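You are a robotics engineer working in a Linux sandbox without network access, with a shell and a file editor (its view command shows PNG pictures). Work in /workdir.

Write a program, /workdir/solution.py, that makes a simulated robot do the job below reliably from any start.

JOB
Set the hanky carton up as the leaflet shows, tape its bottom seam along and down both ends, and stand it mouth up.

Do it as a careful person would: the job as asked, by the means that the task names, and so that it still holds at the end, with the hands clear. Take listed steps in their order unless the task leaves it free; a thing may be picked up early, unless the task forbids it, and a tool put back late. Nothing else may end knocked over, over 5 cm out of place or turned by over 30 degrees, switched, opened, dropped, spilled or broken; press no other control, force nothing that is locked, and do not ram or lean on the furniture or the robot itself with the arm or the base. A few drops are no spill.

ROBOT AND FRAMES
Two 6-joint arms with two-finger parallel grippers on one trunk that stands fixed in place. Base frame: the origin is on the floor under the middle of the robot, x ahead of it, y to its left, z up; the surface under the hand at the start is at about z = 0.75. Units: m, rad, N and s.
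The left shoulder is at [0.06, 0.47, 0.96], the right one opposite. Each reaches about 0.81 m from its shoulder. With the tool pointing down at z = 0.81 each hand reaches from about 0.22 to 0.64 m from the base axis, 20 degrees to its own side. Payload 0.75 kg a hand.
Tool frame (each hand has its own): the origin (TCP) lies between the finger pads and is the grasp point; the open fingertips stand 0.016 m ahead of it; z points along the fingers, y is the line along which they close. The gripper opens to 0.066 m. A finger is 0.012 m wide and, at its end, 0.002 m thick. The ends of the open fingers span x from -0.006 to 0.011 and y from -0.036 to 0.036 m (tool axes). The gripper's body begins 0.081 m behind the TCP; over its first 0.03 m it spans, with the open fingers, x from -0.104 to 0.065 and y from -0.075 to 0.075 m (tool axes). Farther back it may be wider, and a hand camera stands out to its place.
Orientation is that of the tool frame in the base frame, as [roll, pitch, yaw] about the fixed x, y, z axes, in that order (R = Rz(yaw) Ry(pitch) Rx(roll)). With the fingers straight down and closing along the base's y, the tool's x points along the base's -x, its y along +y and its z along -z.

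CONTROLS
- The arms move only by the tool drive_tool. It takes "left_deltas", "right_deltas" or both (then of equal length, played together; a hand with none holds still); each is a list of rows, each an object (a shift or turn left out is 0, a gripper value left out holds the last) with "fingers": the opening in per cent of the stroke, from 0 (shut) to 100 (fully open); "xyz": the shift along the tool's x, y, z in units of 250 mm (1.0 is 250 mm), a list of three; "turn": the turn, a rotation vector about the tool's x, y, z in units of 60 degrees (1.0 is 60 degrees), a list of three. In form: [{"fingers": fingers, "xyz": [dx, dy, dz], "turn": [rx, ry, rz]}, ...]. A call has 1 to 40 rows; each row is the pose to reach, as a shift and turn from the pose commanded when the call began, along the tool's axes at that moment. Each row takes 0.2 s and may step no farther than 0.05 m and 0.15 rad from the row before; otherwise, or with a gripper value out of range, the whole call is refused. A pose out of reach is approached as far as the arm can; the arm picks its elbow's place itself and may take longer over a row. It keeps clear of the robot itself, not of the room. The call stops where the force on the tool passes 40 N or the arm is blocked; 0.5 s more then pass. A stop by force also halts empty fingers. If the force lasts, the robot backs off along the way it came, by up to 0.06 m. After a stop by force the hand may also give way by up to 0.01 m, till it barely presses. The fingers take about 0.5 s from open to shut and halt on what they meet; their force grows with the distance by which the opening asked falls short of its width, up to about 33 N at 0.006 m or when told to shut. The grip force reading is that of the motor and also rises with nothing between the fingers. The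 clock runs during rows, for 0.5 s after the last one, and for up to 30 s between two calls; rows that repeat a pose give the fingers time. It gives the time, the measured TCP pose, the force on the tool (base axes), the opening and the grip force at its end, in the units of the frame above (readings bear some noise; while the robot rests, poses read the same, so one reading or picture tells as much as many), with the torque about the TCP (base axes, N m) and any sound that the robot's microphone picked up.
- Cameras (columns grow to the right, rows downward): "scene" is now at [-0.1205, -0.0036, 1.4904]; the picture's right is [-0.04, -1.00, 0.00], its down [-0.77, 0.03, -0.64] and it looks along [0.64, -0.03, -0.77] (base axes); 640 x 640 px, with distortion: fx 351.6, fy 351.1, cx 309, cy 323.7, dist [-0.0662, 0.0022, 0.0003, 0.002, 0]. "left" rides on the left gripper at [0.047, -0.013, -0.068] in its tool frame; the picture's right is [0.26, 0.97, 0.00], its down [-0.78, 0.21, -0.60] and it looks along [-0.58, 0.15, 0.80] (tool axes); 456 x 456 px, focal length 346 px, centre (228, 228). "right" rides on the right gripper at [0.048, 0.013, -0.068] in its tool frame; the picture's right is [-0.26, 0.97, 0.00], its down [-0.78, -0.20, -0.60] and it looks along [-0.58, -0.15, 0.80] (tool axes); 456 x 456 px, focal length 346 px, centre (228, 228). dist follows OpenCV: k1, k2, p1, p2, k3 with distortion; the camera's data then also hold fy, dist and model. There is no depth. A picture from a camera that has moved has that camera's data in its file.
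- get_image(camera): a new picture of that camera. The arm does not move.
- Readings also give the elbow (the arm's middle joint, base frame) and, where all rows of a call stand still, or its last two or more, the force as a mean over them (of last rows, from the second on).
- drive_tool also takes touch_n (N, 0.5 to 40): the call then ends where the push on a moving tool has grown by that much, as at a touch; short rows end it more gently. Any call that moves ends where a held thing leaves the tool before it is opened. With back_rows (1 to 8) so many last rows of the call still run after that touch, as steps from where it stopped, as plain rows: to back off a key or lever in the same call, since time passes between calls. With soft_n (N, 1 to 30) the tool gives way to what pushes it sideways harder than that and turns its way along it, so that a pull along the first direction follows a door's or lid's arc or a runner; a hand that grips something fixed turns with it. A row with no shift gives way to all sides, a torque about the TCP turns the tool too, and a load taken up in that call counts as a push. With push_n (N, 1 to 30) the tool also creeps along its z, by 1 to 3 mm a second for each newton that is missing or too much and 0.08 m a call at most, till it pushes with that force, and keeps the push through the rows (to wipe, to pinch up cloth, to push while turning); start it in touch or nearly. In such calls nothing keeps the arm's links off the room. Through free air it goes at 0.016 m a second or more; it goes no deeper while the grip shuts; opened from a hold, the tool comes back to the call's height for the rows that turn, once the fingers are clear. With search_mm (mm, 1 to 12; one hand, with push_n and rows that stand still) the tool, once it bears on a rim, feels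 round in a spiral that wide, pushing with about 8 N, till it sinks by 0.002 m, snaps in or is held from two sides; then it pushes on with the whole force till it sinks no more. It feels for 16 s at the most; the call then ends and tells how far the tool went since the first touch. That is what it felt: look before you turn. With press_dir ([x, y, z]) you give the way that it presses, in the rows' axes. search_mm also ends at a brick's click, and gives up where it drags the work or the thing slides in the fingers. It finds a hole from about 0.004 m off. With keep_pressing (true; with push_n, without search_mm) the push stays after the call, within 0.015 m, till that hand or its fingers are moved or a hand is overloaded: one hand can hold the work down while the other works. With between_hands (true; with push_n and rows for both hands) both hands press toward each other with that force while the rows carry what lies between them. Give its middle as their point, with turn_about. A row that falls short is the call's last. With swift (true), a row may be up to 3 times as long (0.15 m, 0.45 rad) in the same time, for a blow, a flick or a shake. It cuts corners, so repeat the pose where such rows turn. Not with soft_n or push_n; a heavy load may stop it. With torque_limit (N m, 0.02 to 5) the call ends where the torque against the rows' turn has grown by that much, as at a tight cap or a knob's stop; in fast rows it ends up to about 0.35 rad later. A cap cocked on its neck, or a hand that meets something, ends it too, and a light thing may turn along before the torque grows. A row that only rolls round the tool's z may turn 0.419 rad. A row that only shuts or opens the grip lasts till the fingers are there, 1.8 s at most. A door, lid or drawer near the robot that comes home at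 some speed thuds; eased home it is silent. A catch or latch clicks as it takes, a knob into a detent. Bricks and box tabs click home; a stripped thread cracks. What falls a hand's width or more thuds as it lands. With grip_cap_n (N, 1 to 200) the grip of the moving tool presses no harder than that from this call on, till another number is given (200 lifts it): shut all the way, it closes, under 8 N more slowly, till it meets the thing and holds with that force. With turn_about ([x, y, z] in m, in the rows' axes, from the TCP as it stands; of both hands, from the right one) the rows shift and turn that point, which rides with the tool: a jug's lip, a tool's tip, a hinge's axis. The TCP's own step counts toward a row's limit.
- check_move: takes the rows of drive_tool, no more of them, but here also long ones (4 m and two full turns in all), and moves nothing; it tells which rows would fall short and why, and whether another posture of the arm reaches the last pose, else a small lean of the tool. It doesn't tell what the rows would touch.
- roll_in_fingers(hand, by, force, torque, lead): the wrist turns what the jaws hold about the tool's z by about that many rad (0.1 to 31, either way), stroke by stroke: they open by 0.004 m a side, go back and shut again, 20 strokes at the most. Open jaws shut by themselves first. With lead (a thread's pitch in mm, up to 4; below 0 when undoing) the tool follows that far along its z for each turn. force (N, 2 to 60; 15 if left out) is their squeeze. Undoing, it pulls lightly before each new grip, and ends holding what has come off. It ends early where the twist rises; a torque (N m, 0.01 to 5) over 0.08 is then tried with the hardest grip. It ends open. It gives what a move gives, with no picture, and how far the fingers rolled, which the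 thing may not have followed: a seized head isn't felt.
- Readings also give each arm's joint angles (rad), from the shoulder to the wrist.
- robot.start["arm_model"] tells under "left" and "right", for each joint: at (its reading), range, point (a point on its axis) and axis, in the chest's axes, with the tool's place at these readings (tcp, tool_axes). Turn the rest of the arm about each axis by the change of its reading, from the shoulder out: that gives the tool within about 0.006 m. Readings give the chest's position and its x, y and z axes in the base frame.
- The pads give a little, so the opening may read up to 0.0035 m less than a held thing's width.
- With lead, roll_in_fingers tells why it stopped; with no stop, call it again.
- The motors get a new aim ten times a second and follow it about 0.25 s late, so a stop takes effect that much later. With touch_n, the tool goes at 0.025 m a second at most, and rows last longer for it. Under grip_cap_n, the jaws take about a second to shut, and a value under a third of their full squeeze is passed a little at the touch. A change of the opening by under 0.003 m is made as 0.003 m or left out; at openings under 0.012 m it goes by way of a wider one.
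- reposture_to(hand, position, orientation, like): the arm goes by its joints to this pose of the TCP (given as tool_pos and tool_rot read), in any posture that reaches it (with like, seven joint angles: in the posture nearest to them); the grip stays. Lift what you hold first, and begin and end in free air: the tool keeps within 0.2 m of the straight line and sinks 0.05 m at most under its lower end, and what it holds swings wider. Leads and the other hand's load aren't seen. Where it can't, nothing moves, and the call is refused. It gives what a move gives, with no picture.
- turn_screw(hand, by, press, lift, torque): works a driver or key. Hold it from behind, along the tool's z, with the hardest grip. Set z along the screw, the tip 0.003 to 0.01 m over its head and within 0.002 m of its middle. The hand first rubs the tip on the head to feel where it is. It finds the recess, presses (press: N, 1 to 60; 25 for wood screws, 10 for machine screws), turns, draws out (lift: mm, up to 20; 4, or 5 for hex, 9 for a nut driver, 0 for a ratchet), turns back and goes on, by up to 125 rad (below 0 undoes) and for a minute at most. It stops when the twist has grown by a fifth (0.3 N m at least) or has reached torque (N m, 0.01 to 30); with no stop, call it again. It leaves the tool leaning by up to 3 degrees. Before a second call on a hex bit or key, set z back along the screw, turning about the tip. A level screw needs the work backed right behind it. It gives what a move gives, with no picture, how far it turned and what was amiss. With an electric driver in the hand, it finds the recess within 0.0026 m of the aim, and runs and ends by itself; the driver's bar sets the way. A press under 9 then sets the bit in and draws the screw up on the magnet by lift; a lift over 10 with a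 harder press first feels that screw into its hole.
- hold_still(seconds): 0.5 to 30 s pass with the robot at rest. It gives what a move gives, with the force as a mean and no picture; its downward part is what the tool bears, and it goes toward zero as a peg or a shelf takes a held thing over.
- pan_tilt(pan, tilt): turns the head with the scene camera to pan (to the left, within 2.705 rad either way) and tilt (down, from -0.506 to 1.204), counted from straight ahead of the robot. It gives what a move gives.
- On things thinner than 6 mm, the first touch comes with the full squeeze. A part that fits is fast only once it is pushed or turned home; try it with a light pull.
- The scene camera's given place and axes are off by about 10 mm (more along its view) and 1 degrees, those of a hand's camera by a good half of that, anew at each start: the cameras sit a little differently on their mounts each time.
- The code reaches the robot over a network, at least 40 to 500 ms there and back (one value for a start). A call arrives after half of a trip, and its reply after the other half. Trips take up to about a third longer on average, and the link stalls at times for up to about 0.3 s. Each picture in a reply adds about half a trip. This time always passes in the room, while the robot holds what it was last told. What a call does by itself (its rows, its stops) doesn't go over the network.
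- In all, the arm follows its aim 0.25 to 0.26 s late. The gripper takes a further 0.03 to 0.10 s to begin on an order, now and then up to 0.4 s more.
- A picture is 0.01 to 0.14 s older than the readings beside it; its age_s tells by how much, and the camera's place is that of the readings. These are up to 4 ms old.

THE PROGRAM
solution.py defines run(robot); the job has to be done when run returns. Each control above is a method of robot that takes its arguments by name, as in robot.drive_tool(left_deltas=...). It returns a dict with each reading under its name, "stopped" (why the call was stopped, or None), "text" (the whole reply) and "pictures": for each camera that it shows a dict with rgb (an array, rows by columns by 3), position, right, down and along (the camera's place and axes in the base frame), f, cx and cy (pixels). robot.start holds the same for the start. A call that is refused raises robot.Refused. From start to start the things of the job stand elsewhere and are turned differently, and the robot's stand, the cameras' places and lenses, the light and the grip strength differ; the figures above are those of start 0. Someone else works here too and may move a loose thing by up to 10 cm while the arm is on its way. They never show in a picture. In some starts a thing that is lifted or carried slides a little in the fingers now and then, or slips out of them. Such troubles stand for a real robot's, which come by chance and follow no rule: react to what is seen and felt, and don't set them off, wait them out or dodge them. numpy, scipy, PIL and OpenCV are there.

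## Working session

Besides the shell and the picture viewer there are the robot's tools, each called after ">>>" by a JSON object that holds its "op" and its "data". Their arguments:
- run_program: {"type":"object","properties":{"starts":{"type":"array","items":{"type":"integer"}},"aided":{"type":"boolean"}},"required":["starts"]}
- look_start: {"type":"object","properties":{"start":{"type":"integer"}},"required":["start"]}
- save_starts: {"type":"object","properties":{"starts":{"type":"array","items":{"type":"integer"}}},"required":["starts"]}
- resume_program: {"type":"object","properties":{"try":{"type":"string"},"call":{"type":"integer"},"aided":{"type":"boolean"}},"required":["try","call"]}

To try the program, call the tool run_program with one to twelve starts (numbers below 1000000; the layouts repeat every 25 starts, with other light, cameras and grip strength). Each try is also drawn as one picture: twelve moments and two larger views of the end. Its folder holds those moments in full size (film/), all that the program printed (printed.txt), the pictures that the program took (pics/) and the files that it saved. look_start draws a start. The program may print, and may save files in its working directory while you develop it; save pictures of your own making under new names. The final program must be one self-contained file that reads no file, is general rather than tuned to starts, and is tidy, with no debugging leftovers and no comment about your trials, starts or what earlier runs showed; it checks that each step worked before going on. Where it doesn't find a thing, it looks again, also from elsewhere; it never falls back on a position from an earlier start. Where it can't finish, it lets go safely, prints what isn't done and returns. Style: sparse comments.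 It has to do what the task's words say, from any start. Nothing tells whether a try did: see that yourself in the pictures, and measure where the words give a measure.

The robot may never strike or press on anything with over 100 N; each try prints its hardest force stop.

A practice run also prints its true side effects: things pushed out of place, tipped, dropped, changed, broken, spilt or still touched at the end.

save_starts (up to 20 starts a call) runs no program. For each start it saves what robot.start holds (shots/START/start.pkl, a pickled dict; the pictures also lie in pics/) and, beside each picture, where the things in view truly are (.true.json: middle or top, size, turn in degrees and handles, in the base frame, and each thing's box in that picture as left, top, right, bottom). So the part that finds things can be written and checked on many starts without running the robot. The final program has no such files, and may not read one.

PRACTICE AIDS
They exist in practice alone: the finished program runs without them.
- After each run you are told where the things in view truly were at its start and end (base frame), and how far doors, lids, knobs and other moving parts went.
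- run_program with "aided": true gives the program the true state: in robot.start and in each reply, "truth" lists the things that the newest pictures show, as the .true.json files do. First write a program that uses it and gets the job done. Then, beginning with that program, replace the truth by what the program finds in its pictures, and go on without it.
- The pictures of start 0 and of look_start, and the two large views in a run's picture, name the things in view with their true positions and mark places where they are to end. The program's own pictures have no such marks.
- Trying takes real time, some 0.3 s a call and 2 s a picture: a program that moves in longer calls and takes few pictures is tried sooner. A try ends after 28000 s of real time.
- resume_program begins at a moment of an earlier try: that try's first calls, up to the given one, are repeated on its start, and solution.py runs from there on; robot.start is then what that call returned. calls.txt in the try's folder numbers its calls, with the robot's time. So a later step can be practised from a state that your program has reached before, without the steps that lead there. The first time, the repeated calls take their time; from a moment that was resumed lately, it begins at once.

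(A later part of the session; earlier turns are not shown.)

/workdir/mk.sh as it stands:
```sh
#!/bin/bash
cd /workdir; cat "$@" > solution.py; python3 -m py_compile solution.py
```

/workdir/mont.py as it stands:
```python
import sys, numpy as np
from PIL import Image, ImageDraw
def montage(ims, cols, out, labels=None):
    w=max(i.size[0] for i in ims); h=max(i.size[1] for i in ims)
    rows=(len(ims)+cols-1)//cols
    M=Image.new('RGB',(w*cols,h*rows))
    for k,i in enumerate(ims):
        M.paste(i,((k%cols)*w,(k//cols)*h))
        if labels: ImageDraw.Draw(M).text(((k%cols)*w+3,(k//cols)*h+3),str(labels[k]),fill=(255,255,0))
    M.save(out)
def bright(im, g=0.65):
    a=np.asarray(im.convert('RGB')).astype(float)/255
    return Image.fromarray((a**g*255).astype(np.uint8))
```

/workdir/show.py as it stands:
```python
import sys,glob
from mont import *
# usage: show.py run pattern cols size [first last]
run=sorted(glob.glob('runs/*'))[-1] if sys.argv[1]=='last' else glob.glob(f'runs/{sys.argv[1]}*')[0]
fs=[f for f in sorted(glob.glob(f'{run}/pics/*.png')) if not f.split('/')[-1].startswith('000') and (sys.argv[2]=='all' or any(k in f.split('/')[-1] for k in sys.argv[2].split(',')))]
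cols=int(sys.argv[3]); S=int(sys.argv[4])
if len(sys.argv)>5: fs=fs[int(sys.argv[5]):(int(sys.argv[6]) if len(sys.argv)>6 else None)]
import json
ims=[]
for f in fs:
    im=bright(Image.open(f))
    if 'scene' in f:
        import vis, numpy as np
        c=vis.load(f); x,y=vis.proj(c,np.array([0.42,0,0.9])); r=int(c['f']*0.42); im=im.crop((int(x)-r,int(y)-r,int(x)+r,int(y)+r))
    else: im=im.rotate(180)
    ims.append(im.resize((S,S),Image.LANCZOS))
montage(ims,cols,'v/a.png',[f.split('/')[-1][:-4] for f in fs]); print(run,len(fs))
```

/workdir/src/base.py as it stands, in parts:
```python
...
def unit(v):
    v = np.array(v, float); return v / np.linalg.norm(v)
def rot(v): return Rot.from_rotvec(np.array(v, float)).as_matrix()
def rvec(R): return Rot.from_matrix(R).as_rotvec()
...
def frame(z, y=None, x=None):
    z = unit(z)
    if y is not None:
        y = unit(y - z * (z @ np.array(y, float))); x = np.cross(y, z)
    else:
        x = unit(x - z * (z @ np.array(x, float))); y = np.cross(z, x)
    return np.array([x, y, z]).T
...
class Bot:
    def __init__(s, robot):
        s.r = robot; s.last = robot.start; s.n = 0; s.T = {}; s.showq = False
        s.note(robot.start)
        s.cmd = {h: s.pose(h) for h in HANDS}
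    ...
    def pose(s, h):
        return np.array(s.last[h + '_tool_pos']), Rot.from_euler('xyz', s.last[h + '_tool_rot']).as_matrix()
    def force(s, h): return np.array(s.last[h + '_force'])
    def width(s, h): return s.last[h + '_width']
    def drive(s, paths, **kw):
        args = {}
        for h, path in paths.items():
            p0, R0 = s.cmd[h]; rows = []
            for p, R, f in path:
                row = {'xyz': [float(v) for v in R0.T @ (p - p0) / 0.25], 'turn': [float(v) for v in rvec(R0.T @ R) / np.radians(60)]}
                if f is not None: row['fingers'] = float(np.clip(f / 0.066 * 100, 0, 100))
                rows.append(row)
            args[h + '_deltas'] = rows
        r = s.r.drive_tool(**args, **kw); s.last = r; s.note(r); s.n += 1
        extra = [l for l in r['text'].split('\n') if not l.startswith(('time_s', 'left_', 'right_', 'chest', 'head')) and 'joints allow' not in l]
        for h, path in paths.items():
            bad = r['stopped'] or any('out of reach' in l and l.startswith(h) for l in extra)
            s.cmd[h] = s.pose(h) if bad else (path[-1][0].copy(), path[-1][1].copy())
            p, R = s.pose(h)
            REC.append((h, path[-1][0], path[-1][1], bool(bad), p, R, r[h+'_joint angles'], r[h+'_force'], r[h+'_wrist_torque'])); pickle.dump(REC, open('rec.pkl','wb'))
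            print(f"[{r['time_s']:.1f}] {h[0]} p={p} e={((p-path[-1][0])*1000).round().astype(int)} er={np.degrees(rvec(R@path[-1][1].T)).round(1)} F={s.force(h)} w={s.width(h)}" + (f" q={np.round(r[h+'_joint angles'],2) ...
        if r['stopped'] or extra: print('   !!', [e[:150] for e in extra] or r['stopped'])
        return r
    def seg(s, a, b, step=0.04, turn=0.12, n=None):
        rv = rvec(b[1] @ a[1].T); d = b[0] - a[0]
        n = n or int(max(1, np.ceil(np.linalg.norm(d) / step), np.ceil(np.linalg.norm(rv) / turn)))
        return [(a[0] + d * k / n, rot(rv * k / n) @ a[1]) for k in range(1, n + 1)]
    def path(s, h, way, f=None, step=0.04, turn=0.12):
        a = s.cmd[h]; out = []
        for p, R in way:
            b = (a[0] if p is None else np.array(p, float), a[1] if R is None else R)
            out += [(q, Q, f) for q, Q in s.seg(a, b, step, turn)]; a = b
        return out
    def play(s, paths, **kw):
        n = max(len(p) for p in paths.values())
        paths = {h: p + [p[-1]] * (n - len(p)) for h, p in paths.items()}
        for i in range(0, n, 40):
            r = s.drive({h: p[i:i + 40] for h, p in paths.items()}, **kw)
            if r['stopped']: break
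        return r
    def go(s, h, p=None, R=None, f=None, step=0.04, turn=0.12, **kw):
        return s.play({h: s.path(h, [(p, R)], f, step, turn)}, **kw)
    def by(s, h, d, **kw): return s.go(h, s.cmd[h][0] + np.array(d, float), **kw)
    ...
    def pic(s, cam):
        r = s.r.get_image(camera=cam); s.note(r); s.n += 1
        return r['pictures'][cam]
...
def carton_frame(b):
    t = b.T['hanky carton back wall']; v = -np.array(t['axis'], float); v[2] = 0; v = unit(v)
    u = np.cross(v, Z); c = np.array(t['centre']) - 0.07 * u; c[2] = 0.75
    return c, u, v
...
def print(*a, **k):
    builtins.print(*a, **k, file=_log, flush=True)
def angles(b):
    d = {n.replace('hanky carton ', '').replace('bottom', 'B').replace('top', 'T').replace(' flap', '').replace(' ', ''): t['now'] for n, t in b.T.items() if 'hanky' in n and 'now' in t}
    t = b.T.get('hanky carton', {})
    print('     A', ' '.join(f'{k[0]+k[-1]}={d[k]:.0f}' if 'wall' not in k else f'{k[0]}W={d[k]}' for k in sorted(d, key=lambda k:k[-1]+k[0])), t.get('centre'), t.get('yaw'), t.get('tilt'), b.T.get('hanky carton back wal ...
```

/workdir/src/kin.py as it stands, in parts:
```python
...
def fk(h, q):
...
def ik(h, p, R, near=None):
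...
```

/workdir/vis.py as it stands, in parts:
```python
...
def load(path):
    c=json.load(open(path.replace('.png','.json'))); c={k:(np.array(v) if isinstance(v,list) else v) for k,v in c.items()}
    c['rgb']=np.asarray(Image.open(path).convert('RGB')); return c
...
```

View /workdir/v/a.png

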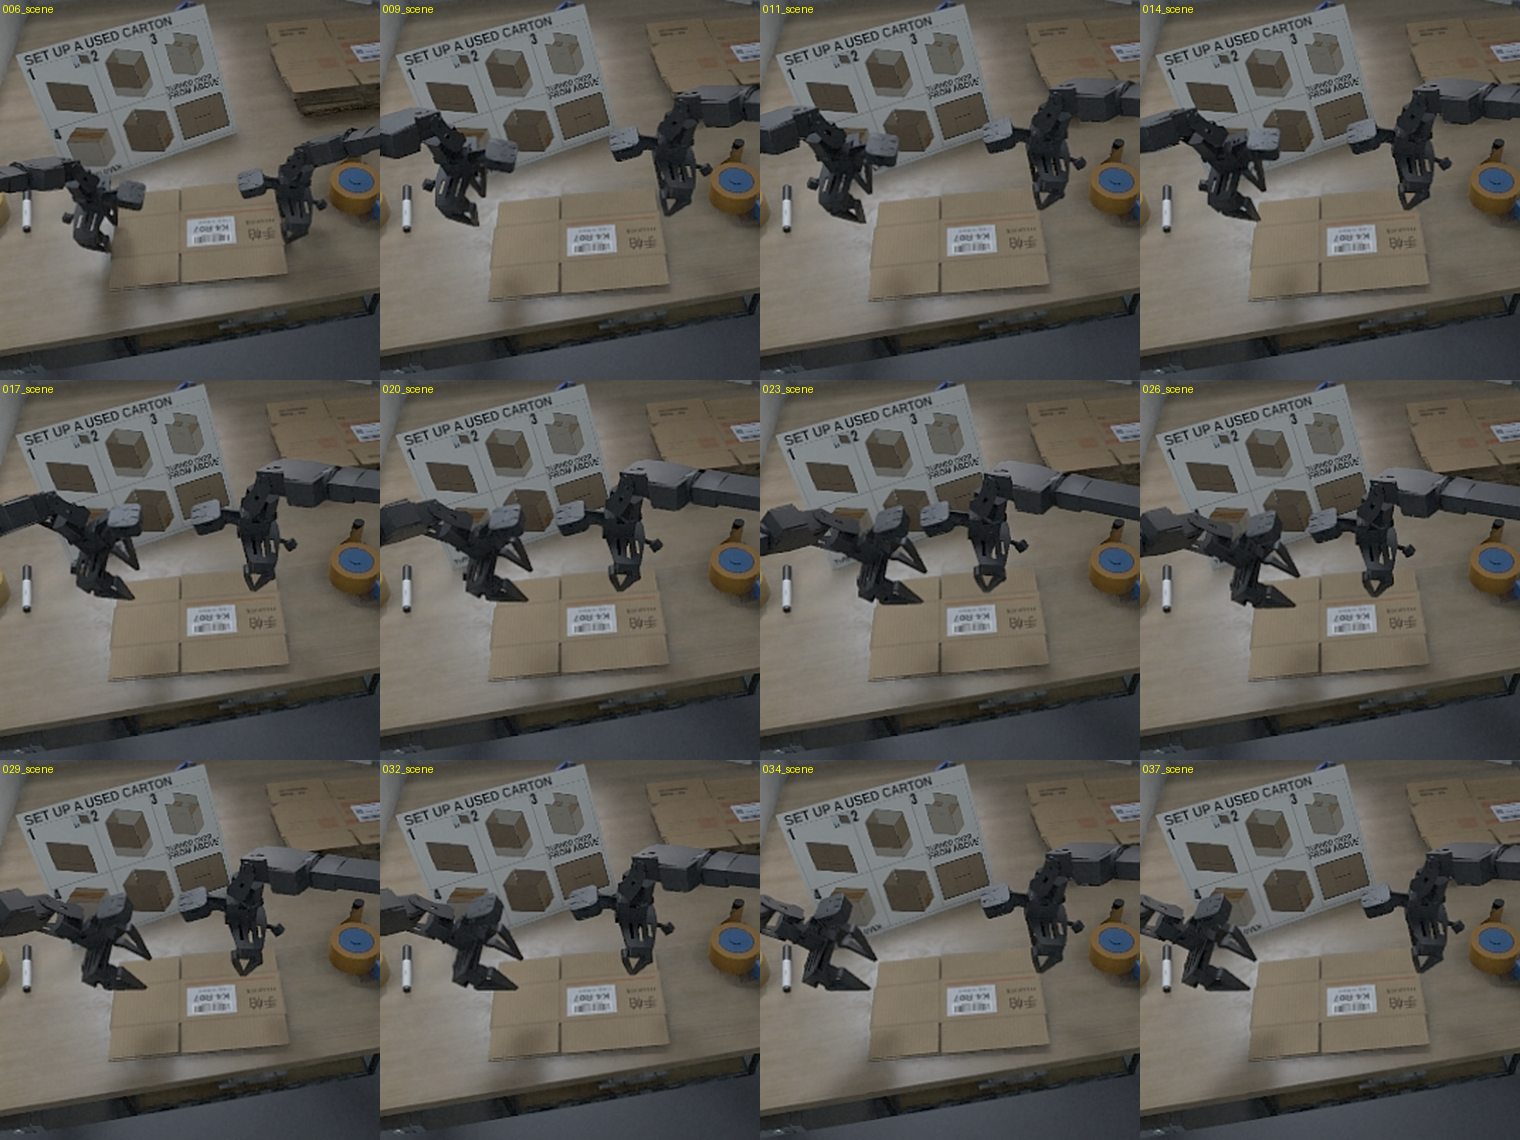

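```bash
cd /workdir; cat > fitk.py <<'E'
import numpy as np, re, pickle, glob, sys
np.set_printoptions(precision=3, suppress=True, linewidth=170)
from scipy.spatial.transform import Rotation as Rot
exec(open('src/kin.py').read())
D=[];T=[]
for f in glob.glob('runs/*/rec.pkl'):
  for h,pc,Rc,bad,p,R,q,F,M in pickle.load(open(f,'rb')):
    if bad: continue
    q=np.delete(q,2); qm,_=ik(h,p,R,q); qc,_=ik(h,pc,Rc,q); J=fk(h,qm)[2]
    D.append(qm-qc); T.append(J.T@np.r_[F,M])
D=np.array(D);T=np.array(T)
for j in range(6):
    ok=np.abs(D[:,j])<0.3
    k=(D[ok,j]@T[ok,j])/(D[ok,j]@D[ok,j]); print(j,'k',k.round(1),'res',np.std(T[ok,j]-k*D[ok,j]).round(3),'sdT',T[:,j].std().round(3),'sd dq',D[ok,j].std().round(4))
if len(sys.argv)>1:
  for d,t in list(zip(D,T))[:12]: print(d,t)
E
python3 fitk.py 1
```

```text
0 k 45.0 res 0.471 sdT 0.578 sd dq 0.008
1 k 19.3 res 0.587 sdT 0.645 sd dq 0.0143
2 k 64.2 res 0.839 sdT 1.215 sd dq 0.0086
3 k 7.0 res 0.235 sdT 0.237 sd dq 0.004
4 k 7.5 res 0.811 sdT 0.811 sd dq 0.0055
5 k 3.2 res 0.024 sdT 0.031 sd dq 0.0066
[ 0.003 -0.011 -0.002  0.002  0.002  0.004] [ 0.263 -1.005 -0.84   0.111 -0.142 -0.008]
[ 0.002 -0.007 -0.009 -0.002  0.01   0.003] [ 0.631 -0.679 -0.519  0.209 -0.025 -0.042]
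[-0.028 -0.01   0.013 -0.011 -0.001 -0.026] [-1.389 -0.05   2.34  -0.72   1.665 -0.151]
[-0.026 -0.011  0.016 -0.007 -0.003 -0.013] [-1.985 -0.775  2.313 -0.732  1.47  -0.052]
[-0.023  0.016  0.026 -0.007 -0.015 -0.017] [-1.4    1.505  0.976 -0.62   0.057 -0.067]
[-0.018  0.021  0.014 -0.003 -0.006 -0.01 ] [-1.205  2.007  1.75  -0.537  0.414 -0.033]
[-0.     0.013  0.023 -0.002 -0.016 -0.001] [-0.091  0.713  0.505 -0.129  0.038 -0.021]
[-0.001  0.013  0.017 -0.    -0.012 -0.002] [ 0.495  1.066  0.559  0.126 -0.062 -0.028]
[ 0.003  0.003  0.016 -0.006 -0.004  0.003] [-0.233  0.807  0.921 -0.298  0.412 -0.03 ]
[-0.003 -0.015  0.019 -0.001 -0.011 -0.002] [-0.066  0.114  1.017 -0.045  0.605  0.003]
[ 0.004 -0.003  0.011 -0.011 -0.005  0.007] [0.195 0.218 0.161 0.003 0.036 0.014]
[-0.003 -0.016  0.021 -0.    -0.012 -0.005] [0.266 0.234 1.188 0.046 0.7   0.001]
```

```bash
cd /workdir; python3 - <<'E'
s=open('src/base.py').read()
s=s.replace("""            print(f"[{r['time_s']:.1f}]""","""            if s.verbose: print(f"[{r['time_s']:.1f}]""")
s=s.replace("s.showq = False","s.showq = False; s.verbose = True")
s=s.replace("""p={p} e=""","""p={(p*1000).round().astype(int)} e=""")
s=s.replace("""er={np.degrees(rvec(R@path[-1][1].T)).round(1)} F={s.force(h)} w={s.width(h)}""","""F={s.force(h).round().astype(int)} w={s.width(h)*1000:.0f}""")
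s=s.replace("[e[:150] for e in extra]","[e[:90] for e in extra if 'changed by as much' not in e and 'stops so far' not in e]")
s=s.replace("for k in sorted(d, key=lambda k:k[-1]+k[0])),","for k in sorted(d, key=lambda k:k[-1]+k[0]) if (abs(d[k])>1.5 and k not in ('backwall','rightwall')) ),")
open('src/base.py','w').write(s)
E
cat > src/e6.py <<'E'
def run(robot):
    b=Bot(robot)
    c,u,v=carton_frame(b)
    RL=frame(-Z+0.2*u,x=-u); RR=frame(-Z-0.15*u,x=u)
    pl=c-0.2*u+0.04*Z; pr=c+0.2*u+0.04*Z
    b.play({'right':b.path('right',[(pr+0.05*Z,RR),(pr,RR)]),'left':b.path('left',[(pl+0.05*Z,RL),(pl,RL)])})
    b.by('right',[0,0,-0.05],touch_n=3)
    b.by('left',[0,0,-0.05],touch_n=3)
    TIP=np.array([-0.006,0,0.016])
    def tip(h):
        p,R=b.pose(h); return p+R@TIP
    def both(dl,dr,n=3,tl=0,tr=0):
        P={}
        for h,d,t in (('left',dl,tl),('right',dr,tr)):
            p,R=b.cmd[h]; R2=rot(v*t)@R
            P[h]=[(*q,None) for q in b.seg(b.cmd[h],(p+R@TIP+d-R2@TIP,R2),n=n)]
        b.play(P); angles(b)
    both(0.025*u-0.005*v-0.008*Z,-0.035*u-0.005*v,5)
    b.pic('scene')
    L0=tip('left'); R0=tip('right'); print(L0,R0)
    def fix(h,z):
        p=b.pose(h)[0]; return -v*((p-c)@v)*0.8
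    for k in range(3):
        both(fix('left',0)+0.003*u,0.028*Z+fix('right',0)-0.009*u,5)
    b.pic('scene')
    b.verbose=False
    for k in range(16):
        d=tip('right')-tip('left'); Lc=np.hypot(d@u,d[2]); e=unit(d)
        Ln=Lc-0.02; th=np.arccos(np.clip((Ln**2-0.21**2-0.14**2)/(2*0.21*0.14),-1,1))
        zt=max(0.14*np.sin(th)+0.015,0.08) if th<np.pi/2 else 0.14*np.sin(th)+0.015
        dz=np.clip(zt-d[2],-0.01,0.015)
        both(fix('left',0)+u*np.clip((L0-tip('left'))@u,-0.01,0.01)*0.5,-0.016*u+fix('right',0)+dz*Z,tl=-0.08 if 2<k<13 else 0)
        print(k,round(Lc,3),round(d[2],3),b.force('left'),b.force('right'))
        if k%3==0: b.pic('scene')
        if b.T['hanky carton left wall']['now']>115: break
    b.pic('scene')
    for k in range(5):
        both(0*u,0.015*u); print(b.force('left'),b.force('right'))
    both(-0.05*u,0.05*u); b.pic('scene')
    robot.hold_still(seconds=5); b.pic('scene'); angles(b)
E
./mk.sh src/base.py src/e6.py
```

```text
(no output)
```

>>> {"op": "run_program", "data": {"starts": [6], "aided": true}}

```text
start 6: the program ran to its end; ended at 47 s after 41 calls; force stops 0; side effects: none; picture: runs/009_start6/film.png
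truly, at the start (base frame, m): hanky carton middle [0.466, 0.077, 0.751], turned -97.0 degrees; hanky carton left bottom flap middle [0.384, 0.123, 0.757], turned to 0.0 degrees (shut 90.0, open 0.0); hanky carton back bottom flap middle [0.359, -0.05, 0.76], turned to 0.0 degrees (shut 90.0, open 0.0); hanky carton front bottom flap middle [0.377, 0.089, 0.751], turned to 0.0 degrees (shut 90.0, open 0.0); hanky carton left wall middle [0.471, 0.112, 0.757], turned to 2.0 degrees (shut 90.0, open 0.0); hanky carton back wall middle [0.449, -0.062, 0.76], turned to 178.0 degrees (shut 90.0, open 0.0); hanky carton left top flap middle [0.557, 0.101, 0.757], turned to 0.0 degrees (shut 90.0, open 0.0); hanky carton back top flap middle [0.538, -0.073, 0.76], turned to 0.0 degrees (shut 90.0, open 0.0); blue tape gun middle [0.466, -0.352, 0.779], turned 8.0 degrees; marker pen middle [0.605, 0.375, 0.759], turned 7.0 degrees; new tape roll middle [0.605, 0.465, 0.774], turned -90.0 degrees
truly, at the end (base frame, m): hanky carton middle [0.462, 0.082, 0.751], turned -99.0 degrees; hanky carton left wall middle [0.467, 0.117, 0.757], turned to 2.0 degrees (shut 90.0, open 0.0); hanky carton left bottom flap middle [0.381, 0.13, 0.757], turned to 0.0 degrees (shut 90.0, open 0.0); hanky carton front bottom flap middle [0.373, 0.096, 0.752], turned to 0.2 degrees (shut 90.0, open 0.0); hanky carton left top flap middle [0.553, 0.104, 0.757], turned to -0.0 degrees (shut 90.0, open 0.0); hanky carton back wall middle [0.441, -0.056, 0.76], turned to 178.0 degrees (shut 90.0, open 0.0); hanky carton front top flap middle [0.551, 0.068, 0.752], turned to 0.4 degrees (shut 90.0, open 0.0); hanky carton right top flap middle [0.521, -0.104, 0.754], turned to 0.0 degrees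 (shut 90.0, open 0.0); hanky carton back top flap middle [0.53, -0.07, 0.76], turned to 0.1 degrees (shut 90.0, open 0.0); hanky carton back bottom flap middle [0.351, -0.042, 0.76], turned to 0.1 degrees (shut 90.0, open 0.0); marker pen middle [0.605, 0.375, 0.759], turned 7.0 degrees; blue tape gun middle [0.466, -0.352, 0.779], turned 8.0 degrees; new tape roll middle [0.605, 0.465, 0.774], turned -90.0 degrees; carton leaflet middle [0.796, 0.104, 0.883], turned -73.0 degrees; top desk drawers desk drawer middle [0.405, 0.54, 0.482], slid to 0.0 (shut 0.0, open 0.335)
truly, parts that move: hanky carton left bottom flap turns from 90 (shut) to 0 (open) degrees: 0 at the start, 0 to 0 on the way, 0 at the end; hanky carton back bottom flap turns from 90 (shut) to 0 (open) degrees: 0 at the start, 0 to 0.1 on the way, 0.1 at the end; hanky carton front bottom flap turns from 90 (shut) to 0 (open) degrees: 0 at the start, 0 to 0.2 on the way, 0.2 at the end; hanky carton left wall turns from 90 (shut) to 0 (open) degrees: 2 at the start, 2 to 2 on the way, 2 at the end; hanky carton back wall turns from 90 (shut) to 0 (open) degrees: 178 at the start, 178 to 178 on the way, 178 at the end; hanky carton left top flap turns from 90 (shut) to 0 (open) degrees: 0 at the start, 0 to 0 on the way, -0 at the end; hanky carton back top flap turns from 90 (shut) to 0 (open) degrees: 0 at the start, 0 to 0.1 on the way, 0.1 at the end; flat cup carton first short base flap turns from 90 (shut) to 0 (open) degrees: 0.1 at the start, 0.1 to 0.1 on the way, 0.1 at the end
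```

```bash
cd /workdir; python3 show.py last all 4 320; cat $(ls -d runs/* | tail -1)/log.txt | tail -n +7
```

```text
runs/009_start6 11
[10.1] l p=[484 198 772] e=[ 5 18  7] F=[-14  15  19] w=66
[10.1] r p=[ 438 -166  769] e=[  6 -14   1] F=[-6 -9  5] w=66
     A lW=2.0 [0.465, 0.083, 0.752] -96.0 0 [0.451, -0.056, 0.759]
[0.4829 0.1885 0.7574] [ 0.4394 -0.1577  0.7542]
[11.9] l p=[484 198 772] e=[ 6 21  7] F=[-15  16  20] w=66
[11.9] r p=[ 435 -164  780] e=[  3 -21 -16] F=[-1 -6 -3] w=66
     A lW=2.0 [0.464, 0.084, 0.756] -96.0 2 [0.449, -0.055, 0.767]
[13.6] l p=[484 197 772] e=[ 7 24  7] F=[-13  17  19] w=66
[13.6] r p=[ 428 -137  812] e=[ -5  -3 -12] F=[ 0  0 -2] w=66
     A lW=2.0 [0.462, 0.083, 0.751] -98.0 0 [0.441, -0.055, 0.76]
[15.2] l p=[484 197 772] e=[ 8 26  7] F=[-16  19  21] w=66
[15.2] r p=[ 438 -129  839] e=[ -5  -3 -13] F=[ 1  0 -2] w=66
     A lW=2.0 [0.462, 0.083, 0.751] -99.0 0 [0.441, -0.055, 0.76]
     A lW=2.0 [0.462, 0.083, 0.751] -99.0 0 [0.441, -0.055, 0.76]
0 0.319 0.067 [-14.7  16.9  20.9] [-3.1 -3.1 -0.6]
     A lW=2.0 [0.462, 0.083, 0.751] -99.0 0 [0.441, -0.056, 0.76]
1 0.31 0.092 [-12.6  16.5  19.7] [-3.9 -2.7 -1.2]
     A lW=2.0 [0.462, 0.083, 0.751] -99.0 0 [0.441, -0.056, 0.76]
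2 0.301 0.113 [-9.9 14.6 21.8] [-4.6 -2.9 -0.5]
     A lW=2.0 [0.462, 0.082, 0.751] -99.0 0 [0.441, -0.056, 0.76]
3 0.292 0.127 [-9.  16.5 25. ] [-4.4 -4.4 -0.4]
     A lW=2.0 [0.462, 0.082, 0.751] -99.0 0 [0.441, -0.056, 0.76]
4 0.283 0.139 [-8.5 16.9 23.3] [-4.6 -5.  -1. ]
     A lW=2.0 [0.462, 0.082, 0.751] -99.0 0 [0.441, -0.056, 0.76]
5 0.275 0.151 [-4.6 15.4 22.4] [-5.3 -5.3 -1.8]
     A lW=2.0 [0.462, 0.082, 0.751] -99.0 0 [0.441, -0.056, 0.76]
6 0.263 0.151 [ 1.3 13.4 21.9] [-4.5 -4.2 -0.7]
   !! ['right hand out of reach, approached as far as the arm can: row 2 (row 2: the arm is stretc']
     A lW=2.0 [0.462, 0.082, 0.751] -99.0 0 [0.441, -0.056, 0.76]
7 0.251 0.153 [ 5.8 11.  18.9] [-2.  -2.6  0.9]
   !! ['right hand out of reach, approached as far as the arm can: row 1 (row 1: the arm is stretc']
     A lW=2.0 [0.462, 0.082, 0.751] -99.0 0 [0.441, -0.056, 0.76]
8 0.246 0.15 [ 5. 11. 19.] [-2.9 -2.4  0.3]
   !! ['right hand out of reach, approached as far as the arm can: row 1 (row 1: the arm is stretc']
     A lW=2.0 [0.462, 0.082, 0.751] -99.0 0 [0.441, -0.056, 0.76]
9 0.246 0.149 [ 7.7  9.8 18.5] [-2.2 -2.5  0.4]
   !! ['right hand out of reach, approached as far as the arm can: row 1 (row 1: the arm is stretc']
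     A lW=2.0 [0.462, 0.082, 0.751] -99.0 0 [0.441, -0.056, 0.76]
10 0.246 0.148 [ 8.5  9.8 18.4] [-1.6 -1.3  0.4]
   !! ['right hand out of reach, approached as far as the arm can: row 1 (row 1: the arm is stretc']
     A lW=2.0 [0.462, 0.082, 0.751] -99.0 0 [0.441, -0.056, 0.76]
11 0.245 0.147 [ 9.6 10.8 18. ] [-1.5 -1.6 -0.2]
   !! ['right hand out of reach, approached as far as the arm can: row 1 (row 1: the arm is stretc']
     A lW=2.0 [0.462, 0.082, 0.751] -99.0 0 [0.441, -0.056, 0.76]
12 0.245 0.146 [11.7  8.7 16.2] [-1.8 -2.7  0.1]
   !! ['right hand out of reach, approached as far as the arm can: row 1 (row 1: the arm is stretc']
     A lW=2.0 [0.462, 0.082, 0.751] -99.0 0 [0.441, -0.056, 0.76]
13 0.245 0.145 [15.8  8.3 17.1] [-0.4 -2.3  0.8]
   !! ['right hand out of reach, approached as far as the arm can: row 1 (row 1: the arm is stretc']
     A lW=2.0 [0.462, 0.082, 0.751] -99.0 0 [0.441, -0.056, 0.76]
14 0.245 0.145 [16.8  5.4 16.4] [-0.5 -1.2  0.9]
   !! ['right hand out of reach, approached as far as the arm can: row 1 (row 1: the arm is stretc']
     A lW=2.0 [0.462, 0.082, 0.751] -99.0 0 [0.441, -0.056, 0.76]
15 0.245 0.146 [18.2  5.3 15.6] [-0.7 -1.1  0.4]
     A lW=2.0 [0.462, 0.082, 0.751] -99.0 0 [0.441, -0.056, 0.76]
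[18.   5.2 15.5] [7.3 6.8 0.8]
     A lW=2.0 [0.462, 0.082, 0.751] -99.0 0 [0.441, -0.056, 0.76]
[17.3  4.6 16.5] [ 6.7  6.4 -0.5]
     A lW=2.0 [0.462, 0.082, 0.751] -99.0 0 [0.441, -0.056, 0.76]
[17.9  4.9 16.5] [6.5 5.9 0. ]
     A lW=2.0 [0.462, 0.082, 0.751] -99.0 0 [0.441, -0.056, 0.76]
[17.8  5.5 16.1] [ 4.1  5.4 -0.3]
     A lW=2.0 [0.462, 0.082, 0.751] -99.0 0 [0.441, -0.056, 0.76]
[16.7  6.3 17.3] [ 4.9  3.8 -0.5]
     A lW=2.0 [0.462, 0.082, 0.751] -99.0 0 [0.441, -0.056, 0.76]
     A lW=2.0 [0.462, 0.082, 0.751] -99.0 0 [0.441, -0.056, 0.76]
```

View /workdir/v/a.png

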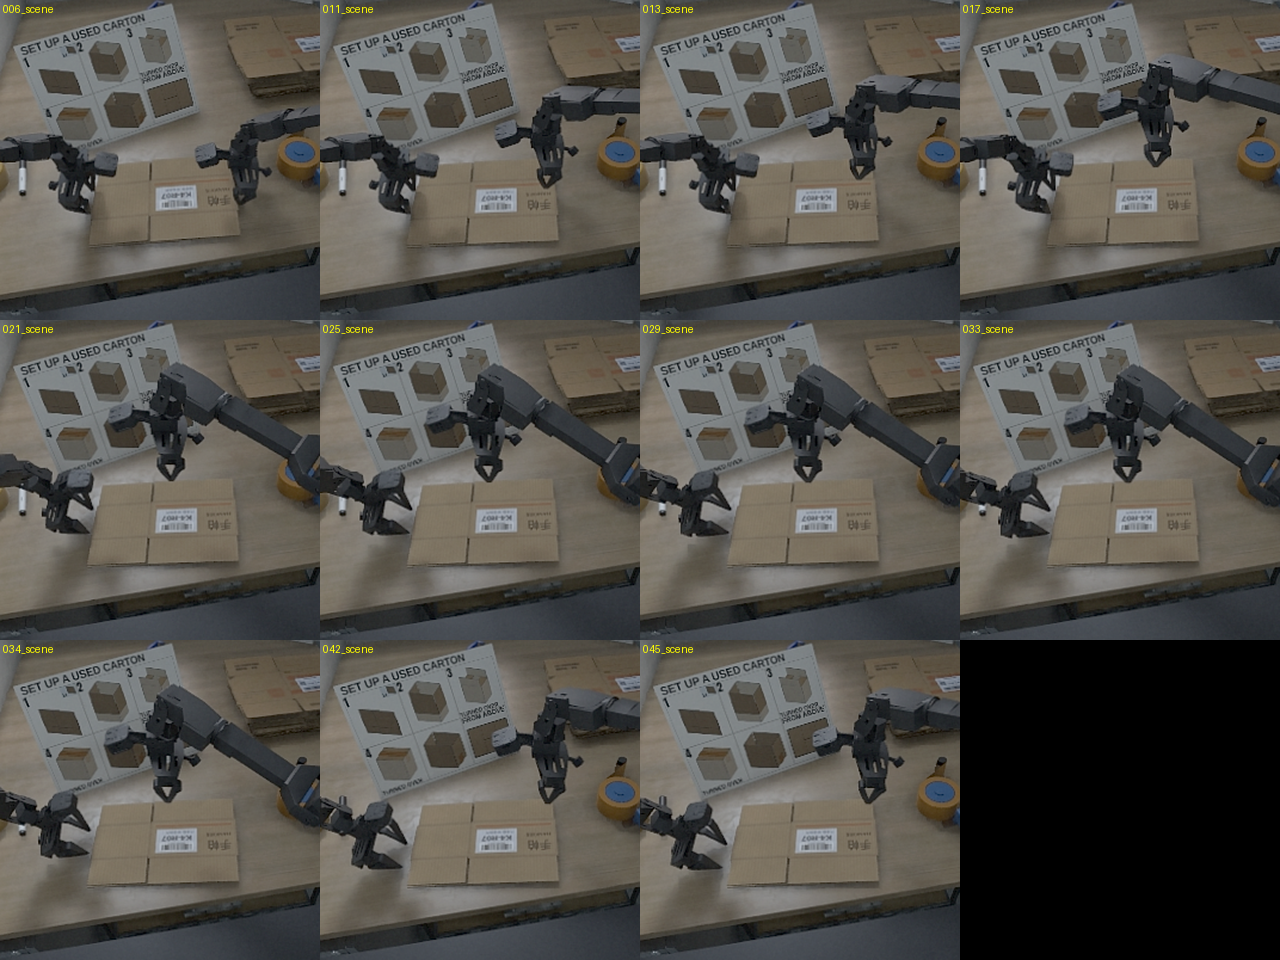

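```bash
cd /workdir; cat > src/e7.py <<'E'
def run(robot):
    b=Bot(robot); b.verbose=False
    c,u,v=carton_frame(b)
    el=np.radians(33)
    RR=frame(-u*np.cos(el)-Z*np.sin(el),x=-v)
    low=np.array([0.0025,0.034*np.sign(-RR[2,1]),0.016])
    tip=c+0.20*u+0.03*Z
    RL=frame(-Z+0.1*u,x=-u)
    pl=c-0.19*u+0.05*Z
    b.play({'right':b.path('right',[(tip-RR@low+0.08*Z,RR),(tip-RR@low,RR)]),'left':b.path('left',[(pl+0.05*Z,RL),(pl,RL)])})
    b.by('right',[0,0,-0.05],touch_n=3)
    b.by('left',[0,0,-0.05],touch_n=3)
    b.by('left',-0.003*Z)
    b.by('right',-0.05*u,step=0.005); angles(b)
    F0=c-0.178*u
    e=u*np.cos(el)+Z*np.sin(el)
    b.go('right',F0+e*0.32); angles(b); b.pic('scene')
    D=0.30
    off=np.zeros(3)
    for k in range(14):
        want=F0+e*D
        b.go('right',want+off); err=want-b.pose('right')[0]; off+=0.7*(err-e*(err@e))
        print(k,round(D,3),round((b.pose('right')[0]-F0)@e,3),b.force('right')@e,b.force('left')); angles(b)
        if k%3==0: b.pic('scene')
        D-=0.008
        if b.force('right')@e>27: break
    b.pic('scene'); b.pic('right')
    for k in range(3):
        b.by('right',0.02*e); print(b.force('right')@e); angles(b)
    b.by('right',0.1*u-0.1*Z); b.pic('scene'); angles(b)
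    robot.hold_still(seconds=3); b.pic('scene'); angles(b)
E
./mk.sh src/base.py src/e7.py
```

```text
(no output)
```

>>> {"op": "run_program", "data": {"starts": [6], "aided": true}}

```text
start 6: the program ran to its end; ended at 36 s after 35 calls; force stops 0; side effects: hanky carton right is still touched; picture: runs/010_start6/film.png
truly, at the start (base frame, m): hanky carton middle [0.466, 0.077, 0.751], turned -97.0 degrees; hanky carton left bottom flap middle [0.384, 0.123, 0.757], turned to 0.0 degrees (shut 90.0, open 0.0); hanky carton back bottom flap middle [0.359, -0.05, 0.76], turned to 0.0 degrees (shut 90.0, open 0.0); hanky carton front bottom flap middle [0.377, 0.089, 0.751], turned to 0.0 degrees (shut 90.0, open 0.0); hanky carton left wall middle [0.471, 0.112, 0.757], turned to 2.0 degrees (shut 90.0, open 0.0); hanky carton back wall middle [0.449, -0.062, 0.76], turned to 178.0 degrees (shut 90.0, open 0.0); hanky carton left top flap middle [0.557, 0.101, 0.757], turned to 0.0 degrees (shut 90.0, open 0.0); hanky carton back top flap middle [0.538, -0.073, 0.76], turned to 0.0 degrees (shut 90.0, open 0.0); blue tape gun middle [0.466, -0.352, 0.779], turned 8.0 degrees; marker pen middle [0.605, 0.375, 0.759], turned 7.0 degrees; new tape roll middle [0.605, 0.465, 0.774], turned -90.0 degrees
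truly, at the end (base frame, m): hanky carton middle [0.475, 0.041, 0.765], turned -103.0 degrees; hanky carton right wall middle [0.436, -0.128, 0.791], turned to 2.1 degrees (shut 90.0, open 0.0); hanky carton back wall middle [0.444, -0.093, 0.793], turned to 177.9 degrees (shut 90.0, open 0.0); hanky carton right top flap middle [0.521, -0.148, 0.791], turned to -0.0 degrees (shut 90.0, open 0.0); hanky carton back top flap middle [0.532, -0.114, 0.793], turned to 0.0 degrees (shut 90.0, open 0.0); hanky carton back bottom flap middle [0.356, -0.073, 0.793], turned to 0.0 degrees (shut 90.0, open 0.0); hanky carton left wall middle [0.483, 0.075, 0.767], turned to 2.1 degrees (shut 90.0, open 0.0); marker pen middle [0.605, 0.375, 0.759], turned 7.0 degrees; hanky carton left bottom flap middle [0.398, 0.095, 0.767], turned to 0.0 degrees (shut 90.0, open 0.0); hanky carton left top flap middle [0.568, 0.056, 0.767], turned to 0.0 degrees (shut 90.0, open 0.0); blue tape gun middle [0.466, -0.352, 0.779], turned 8.0 degrees; hanky carton front bottom flap middle [0.387, 0.061, 0.765], turned to -0.0 degrees (shut 90.0, open 0.0); new tape roll middle [0.605, 0.465, 0.774], turned -90.0 degrees; carton leaflet middle [0.796, 0.104, 0.883], turned -73.0 degrees; flat cup carton first short base flap middle [0.814, -0.371, 0.786], turned to 0.1 degrees (shut 90.0, open 0.0); top desk drawers desk drawer middle [0.405, 0.54, 0.482], slid to 0.0 (shut 0.0, open 0.335)
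truly, parts that move: hanky carton left bottom flap turns from 90 (shut) to 0 (open) degrees: 0 at the start, 0 to 0 on the way, 0 at the end; hanky carton back bottom flap turns from 90 (shut) to 0 (open) degrees: 0 at the start, 0 to 0 on the way, 0 at the end; hanky carton front bottom flap turns from 90 (shut) to 0 (open) degrees: 0 at the start, 0 to 0 on the way, -0 at the end; hanky carton left wall turns from 90 (shut) to 0 (open) degrees: 2 at the start, 2 to 2.1 on the way, 2.1 at the end; hanky carton back wall turns from 90 (shut) to 0 (open) degrees: 178 at the start, 177.9 to 178 on the way, 177.9 at the end; hanky carton left top flap turns from 90 (shut) to 0 (open) degrees: 0 at the start, 0 to 0 on the way, 0 at the end; hanky carton back top flap turns from 90 (shut) to 0 (open) degrees: 0 at the start, 0 to 0 on the way, 0 at the end; flat cup carton first short base flap turns from 90 (shut) to 0 (open) degrees: 0.1 at the start, 0.1 to 0.1 on the way, 0.1 at the end
```

```bash
cd /workdir; python3 show.py last all 4 320; cat $(ls -d runs/* | tail -1)/log.txt
```

```text
runs/010_start6 10
   !! stopped in row 2 (right hand): the force on the tool changed by as much as was asked; the commanded pose now lies on the row's line, as far along as the tool got
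   !! stopped in row 2 (left hand): the force on the tool changed by as much as was asked; the commanded pose now lies on the row's line, as far along as the tool got
     A lW=2.0 [0.468, 0.081, 0.755] -98.0 2 [0.449, -0.057, 0.767]
     A lW=2.0 [0.467, 0.091, 0.794] -99.0 24 [0.447, -0.032, 0.859]
0 0.3 0.301 3.066953063465496 [-1.   1.7  1.3]
     A lW=2.0 [0.467, 0.092, 0.797] -100.0 26 [0.446, -0.028, 0.866]
1 0.292 0.294 2.8233228521856164 [-2.7  2.7  2. ]
     A lW=2.0 [0.467, 0.092, 0.797] -99.0 26 [0.447, -0.028, 0.866]
2 0.284 0.286 2.447033579875989 [-2.9  2.8  2.9]
     A lW=2.0 [0.467, 0.092, 0.797] -100.0 26 [0.446, -0.028, 0.866]
3 0.276 0.279 3.5373146538525297 [-3.1  2.4  4. ]
     A lW=2.0 [0.467, 0.092, 0.797] -100.0 26 [0.446, -0.028, 0.866]
4 0.268 0.275 7.149746683744459 [-1.1  4.   1.6]
     A lW=2.0 [0.469, 0.094, 0.796] -99.0 25 [0.449, -0.028, 0.864]
5 0.26 0.272 8.886198289571464 [-1.6  4.5  3. ]
     A lW=2.0 [0.471, 0.096, 0.796] -99.0 25 [0.453, -0.026, 0.862]
6 0.252 0.269 12.192663443527355 [-1.7  5.3  4.5]
     A lW=2.0 [0.472, 0.099, 0.795] -99.0 25 [0.453, -0.023, 0.861]
7 0.244 0.266 13.272125613100242 [-1.3  6.2  4.1]
     A lW=2.0 [0.474, 0.103, 0.795] -99.0 25 [0.454, -0.02, 0.86]
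8 0.236 0.262 14.820037668052885 [-1.5  9.   5.3]
     A lW=2.1 [0.475, 0.107, 0.794] -100.0 24 [0.454, -0.015, 0.859]
9 0.228 0.256 17.19215427977871 [-0.6 10.6  4.7]
     A lW=2.1 [0.476, 0.112, 0.793] -101.0 23 [0.453, -0.011, 0.856]
10 0.22 0.252 20.409010049193917 [-1.3 11.4  7.1]
     A lW=2.1 [0.477, 0.116, 0.792] -101.0 23 [0.452, -0.007, 0.854]
11 0.212 0.247 25.42187101837838 [-0.8 13.6  8.1]
     A lW=2.1 [0.478, 0.12, 0.791] -102.0 22 [0.452, -0.004, 0.851]
12 0.204 0.242 26.693163694821862 [-0.6 15.   8.4]
     A lW=2.1 [0.479, 0.125, 0.79] -103.0 22 [0.452, 0.001, 0.849]
   !! ['stopped in row 1 (right hand): the arm was blocked (hand on something outside); the comman']
13 0.196 0.238 -0.7605829440137599 [ 2.7 -1.4  5.7]
     A lW=2.1 [0.482, 0.132, 0.79] -103.0 22 [0.453, 0.008, 0.85]
   !! None
-3.11545591081962
     A lW=2.1 [0.482, 0.131, 0.788] -103.0 21 [0.454, 0.006, 0.845]
   !! None
-4.1472050624774806
     A lW=2.1 [0.482, 0.127, 0.79] -103.0 21 [0.454, 0.003, 0.849]
   !! None
-4.5195579542097795
     A lW=2.1 [0.481, 0.11, 0.793] -103.0 23 [0.453, -0.012, 0.855]
   !! None
     A lW=2.1 [0.475, 0.041, 0.766] -103.0 8 [0.444, -0.093, 0.793]
     A lW=2.1 [0.475, 0.041, 0.765] -103.0 8 [0.444, -0.093, 0.793]
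```

View /workdir/v/a.png

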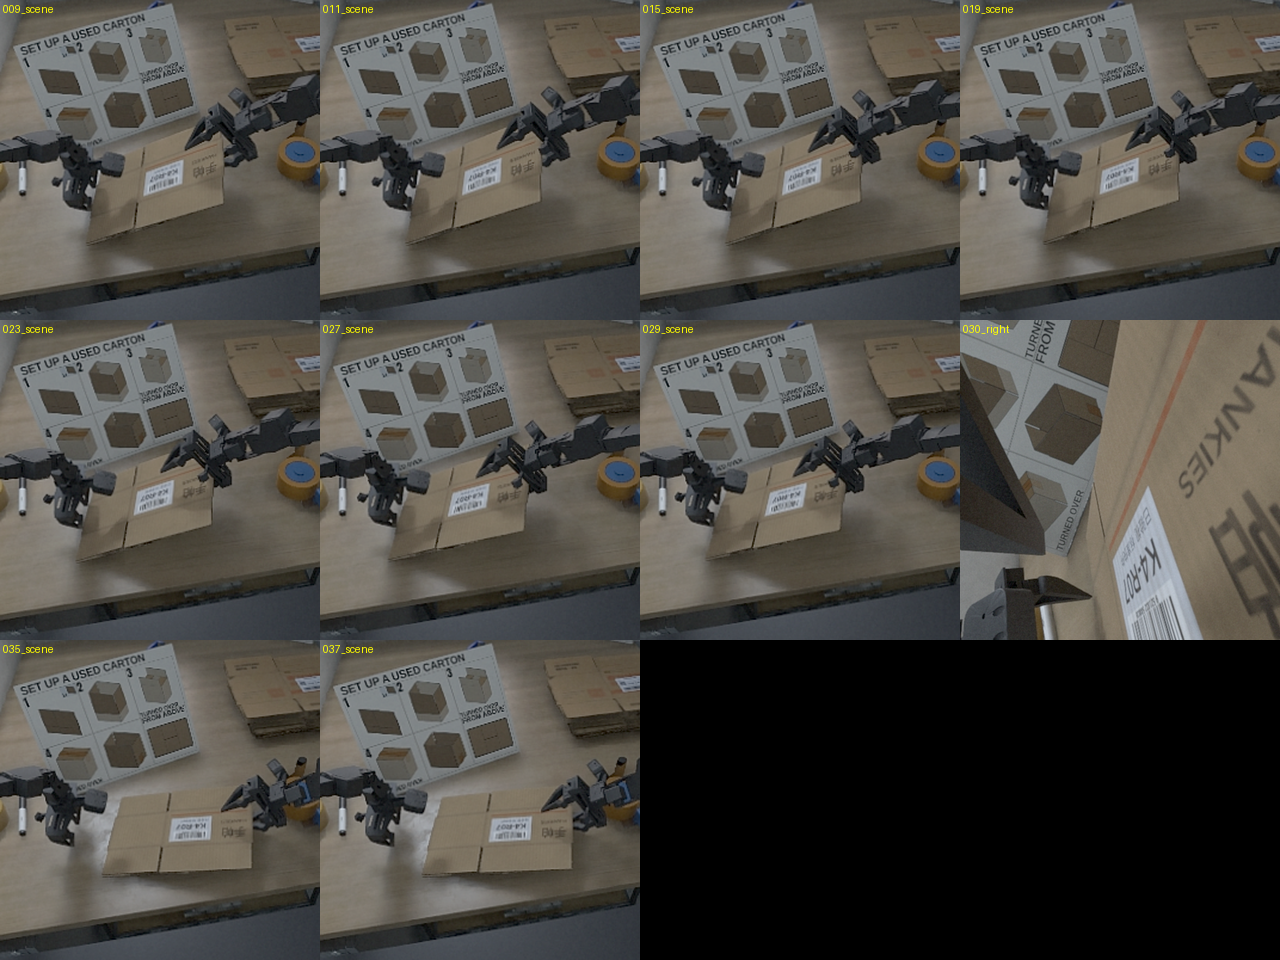

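```bash
cd /workdir; python3 - <<'E'
s=open('src/base.py').read()
s=s.replace("if r['stopped'] or extra: print(","extra = [e for e in extra if 'stops so far' not in e]\n        if r['stopped'] or extra: print(")
s=s.replace("or r['stopped'])","or str(r['stopped'])[:60])")
open('src/base.py','w').write(s)
E
cat > src/e4.py <<'E'
def run(robot):
    b=Bot(robot); b.verbose=False
    c,u,v=carton_frame(b)
    RL=frame(-Z+0.2*u,x=-u); RR=frame(-Z-0.2*u,x=u)
    pl=c-0.205*u+0.04*Z; pr=c+0.205*u+0.04*Z
    b.play({'right':b.path('right',[(pr+0.05*Z,RR),(pr,RR)]),'left':b.path('left',[(pl+0.05*Z,RL),(pl,RL)])})
    b.by('right',[0,0,-0.05],touch_n=3)
    b.by('left',[0,0,-0.05],touch_n=3)
    TIP=np.array([-0.006,0,0.012])
    def both(dl,dr,n=3,tl=0,tr=0):
        P={}
        for h,d,t in (('left',dl,tl),('right',dr,tr)):
            p,R=b.cmd[h]; R2=rot(v*t)@R
            P[h]=[(*q,None) for q in b.seg(b.cmd[h],(p+R@TIP+d-R2@TIP,R2),n=n)]
        b.play(P); print((b.pose('left')[0]*1000).round(),(b.pose('right')[0]*1000).round(),b.force('left').round(),b.force('right').round()); angles(b)
    def fix(h):
        p=b.pose(h)[0]; return -v*((p-c)@v)*0.7
    both(0.035*u,-0.035*u,5)
    b.pic('scene')
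    both(0.03*Z,0.04*Z,5)
    for k in range(12):
        th=b.T['hanky carton left wall']['now']
        dz=0.015 if 5<th<80 else 0
        both(0.01*u+fix('left')+dz*Z,-0.01*u+fix('right')+dz*Z,tl=-0.08*(th>20),tr=0.03*(th>20))
        if k%2==1: b.pic('scene')
        if k>3 and th<3: return
    for k in range(5):
        both(-0.01*u+fix('left')-0.01*Z,0.01*u+fix('right')-0.01*Z)
    both(-0.04*u,0.04*u); b.pic('scene'); robot.hold_still(seconds=5); b.pic('scene'); angles(b)
E
./mk.sh src/base.py src/e4.py
```

```text
(no output)
```

>>> {"op": "run_program", "data": {"starts": [6], "aided": true}}

```text
start 6: the program ran to its end; ended at 42 s after 33 calls; force stops 0; side effects: none; picture: runs/011_start6/film.png
truly, at the start (base frame, m): hanky carton middle [0.466, 0.077, 0.751], turned -97.0 degrees; hanky carton left bottom flap middle [0.384, 0.123, 0.757], turned to 0.0 degrees (shut 90.0, open 0.0); hanky carton back bottom flap middle [0.359, -0.05, 0.76], turned to 0.0 degrees (shut 90.0, open 0.0); hanky carton front bottom flap middle [0.377, 0.089, 0.751], turned to 0.0 degrees (shut 90.0, open 0.0); hanky carton left wall middle [0.471, 0.112, 0.757], turned to 2.0 degrees (shut 90.0, open 0.0); hanky carton back wall middle [0.449, -0.062, 0.76], turned to 178.0 degrees (shut 90.0, open 0.0); hanky carton left top flap middle [0.557, 0.101, 0.757], turned to 0.0 degrees (shut 90.0, open 0.0); hanky carton back top flap middle [0.538, -0.073, 0.76], turned to 0.0 degrees (shut 90.0, open 0.0); blue tape gun middle [0.466, -0.352, 0.779], turned 8.0 degrees; marker pen middle [0.605, 0.375, 0.759], turned 7.0 degrees; new tape roll middle [0.605, 0.465, 0.774], turned -90.0 degrees
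truly, at the end (base frame, m): hanky carton middle [0.459, 0.0, 0.751], turned -96.0 degrees; hanky carton right wall middle [0.448, -0.112, 0.823], turned to 85.2 degrees (shut 90.0, open 0.0); hanky carton right bottom flap middle [0.361, -0.103, 0.823], turned to -0.0 degrees (shut 90.0, open 0.0); hanky carton right top flap middle [0.534, -0.12, 0.823], turned to 1.1 degrees (shut 90.0, open 0.0); hanky carton left wall middle [0.47, 0.1, 0.823], turned to 85.2 degrees (shut 90.0, open 0.0); hanky carton left bottom flap middle [0.383, 0.108, 0.823], turned to 1.1 degrees (shut 90.0, open 0.0); hanky carton back wall middle [0.458, -0.012, 0.894], turned to 94.8 degrees (shut 90.0, open 0.0); hanky carton left top flap middle [0.556, 0.092, 0.823], turned to -1.3 degrees (shut 90.0, open 0.0); hanky carton back bottom flap middle [0.368, -0.002, 0.894], turned to 0.0 degrees (shut 90.0, open 0.0); hanky carton back top flap middle [0.548, -0.021, 0.895], turned to -1.1 degrees (shut 90.0, open 0.0); hanky carton front bottom flap middle [0.369, 0.009, 0.752], turned to 0.0 degrees (shut 90.0, open 0.0); marker pen middle [0.605, 0.375, 0.759], turned 7.0 degrees; blue tape gun middle [0.466, -0.352, 0.779], turned 8.0 degrees; new tape roll middle [0.605, 0.465, 0.774], turned -90.0 degrees; carton leaflet middle [0.796, 0.104, 0.883], turned -73.0 degrees
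truly, parts that move: hanky carton left bottom flap turns from 90 (shut) to 0 (open) degrees: 0 at the start, 0 to 1.1 on the way, 1.1 at the end; hanky carton back bottom flap turns from 90 (shut) to 0 (open) degrees: 0 at the start, 0 to 0 on the way, 0 at the end; hanky carton front bottom flap turns from 90 (shut) to 0 (open) degrees: 0 at the start, 0 to 0 on the way, 0 at the end; hanky carton left wall turns from 90 (shut) to 0 (open) degrees: 2 at the start, 2 to 135 on the way, 85.2 at the end; hanky carton back wall turns from 90 (shut) to 0 (open) degrees: 178 at the start, 45 to 178 on the way, 94.8 at the end; hanky carton left top flap turns from 90 (shut) to 0 (open) degrees: 0 at the start, -1.4 to 0 on the way, -1.3 at the end; hanky carton back top flap turns from 90 (shut) to 0 (open) degrees: 0 at the start, -1.3 to 0 on the way, -1.1 at the end; flat cup carton first short base flap turns from 90 (shut) to 0 (open) degrees: 0.1 at the start, 0.1 to 0.1 on the way, 0.1 at the end
```

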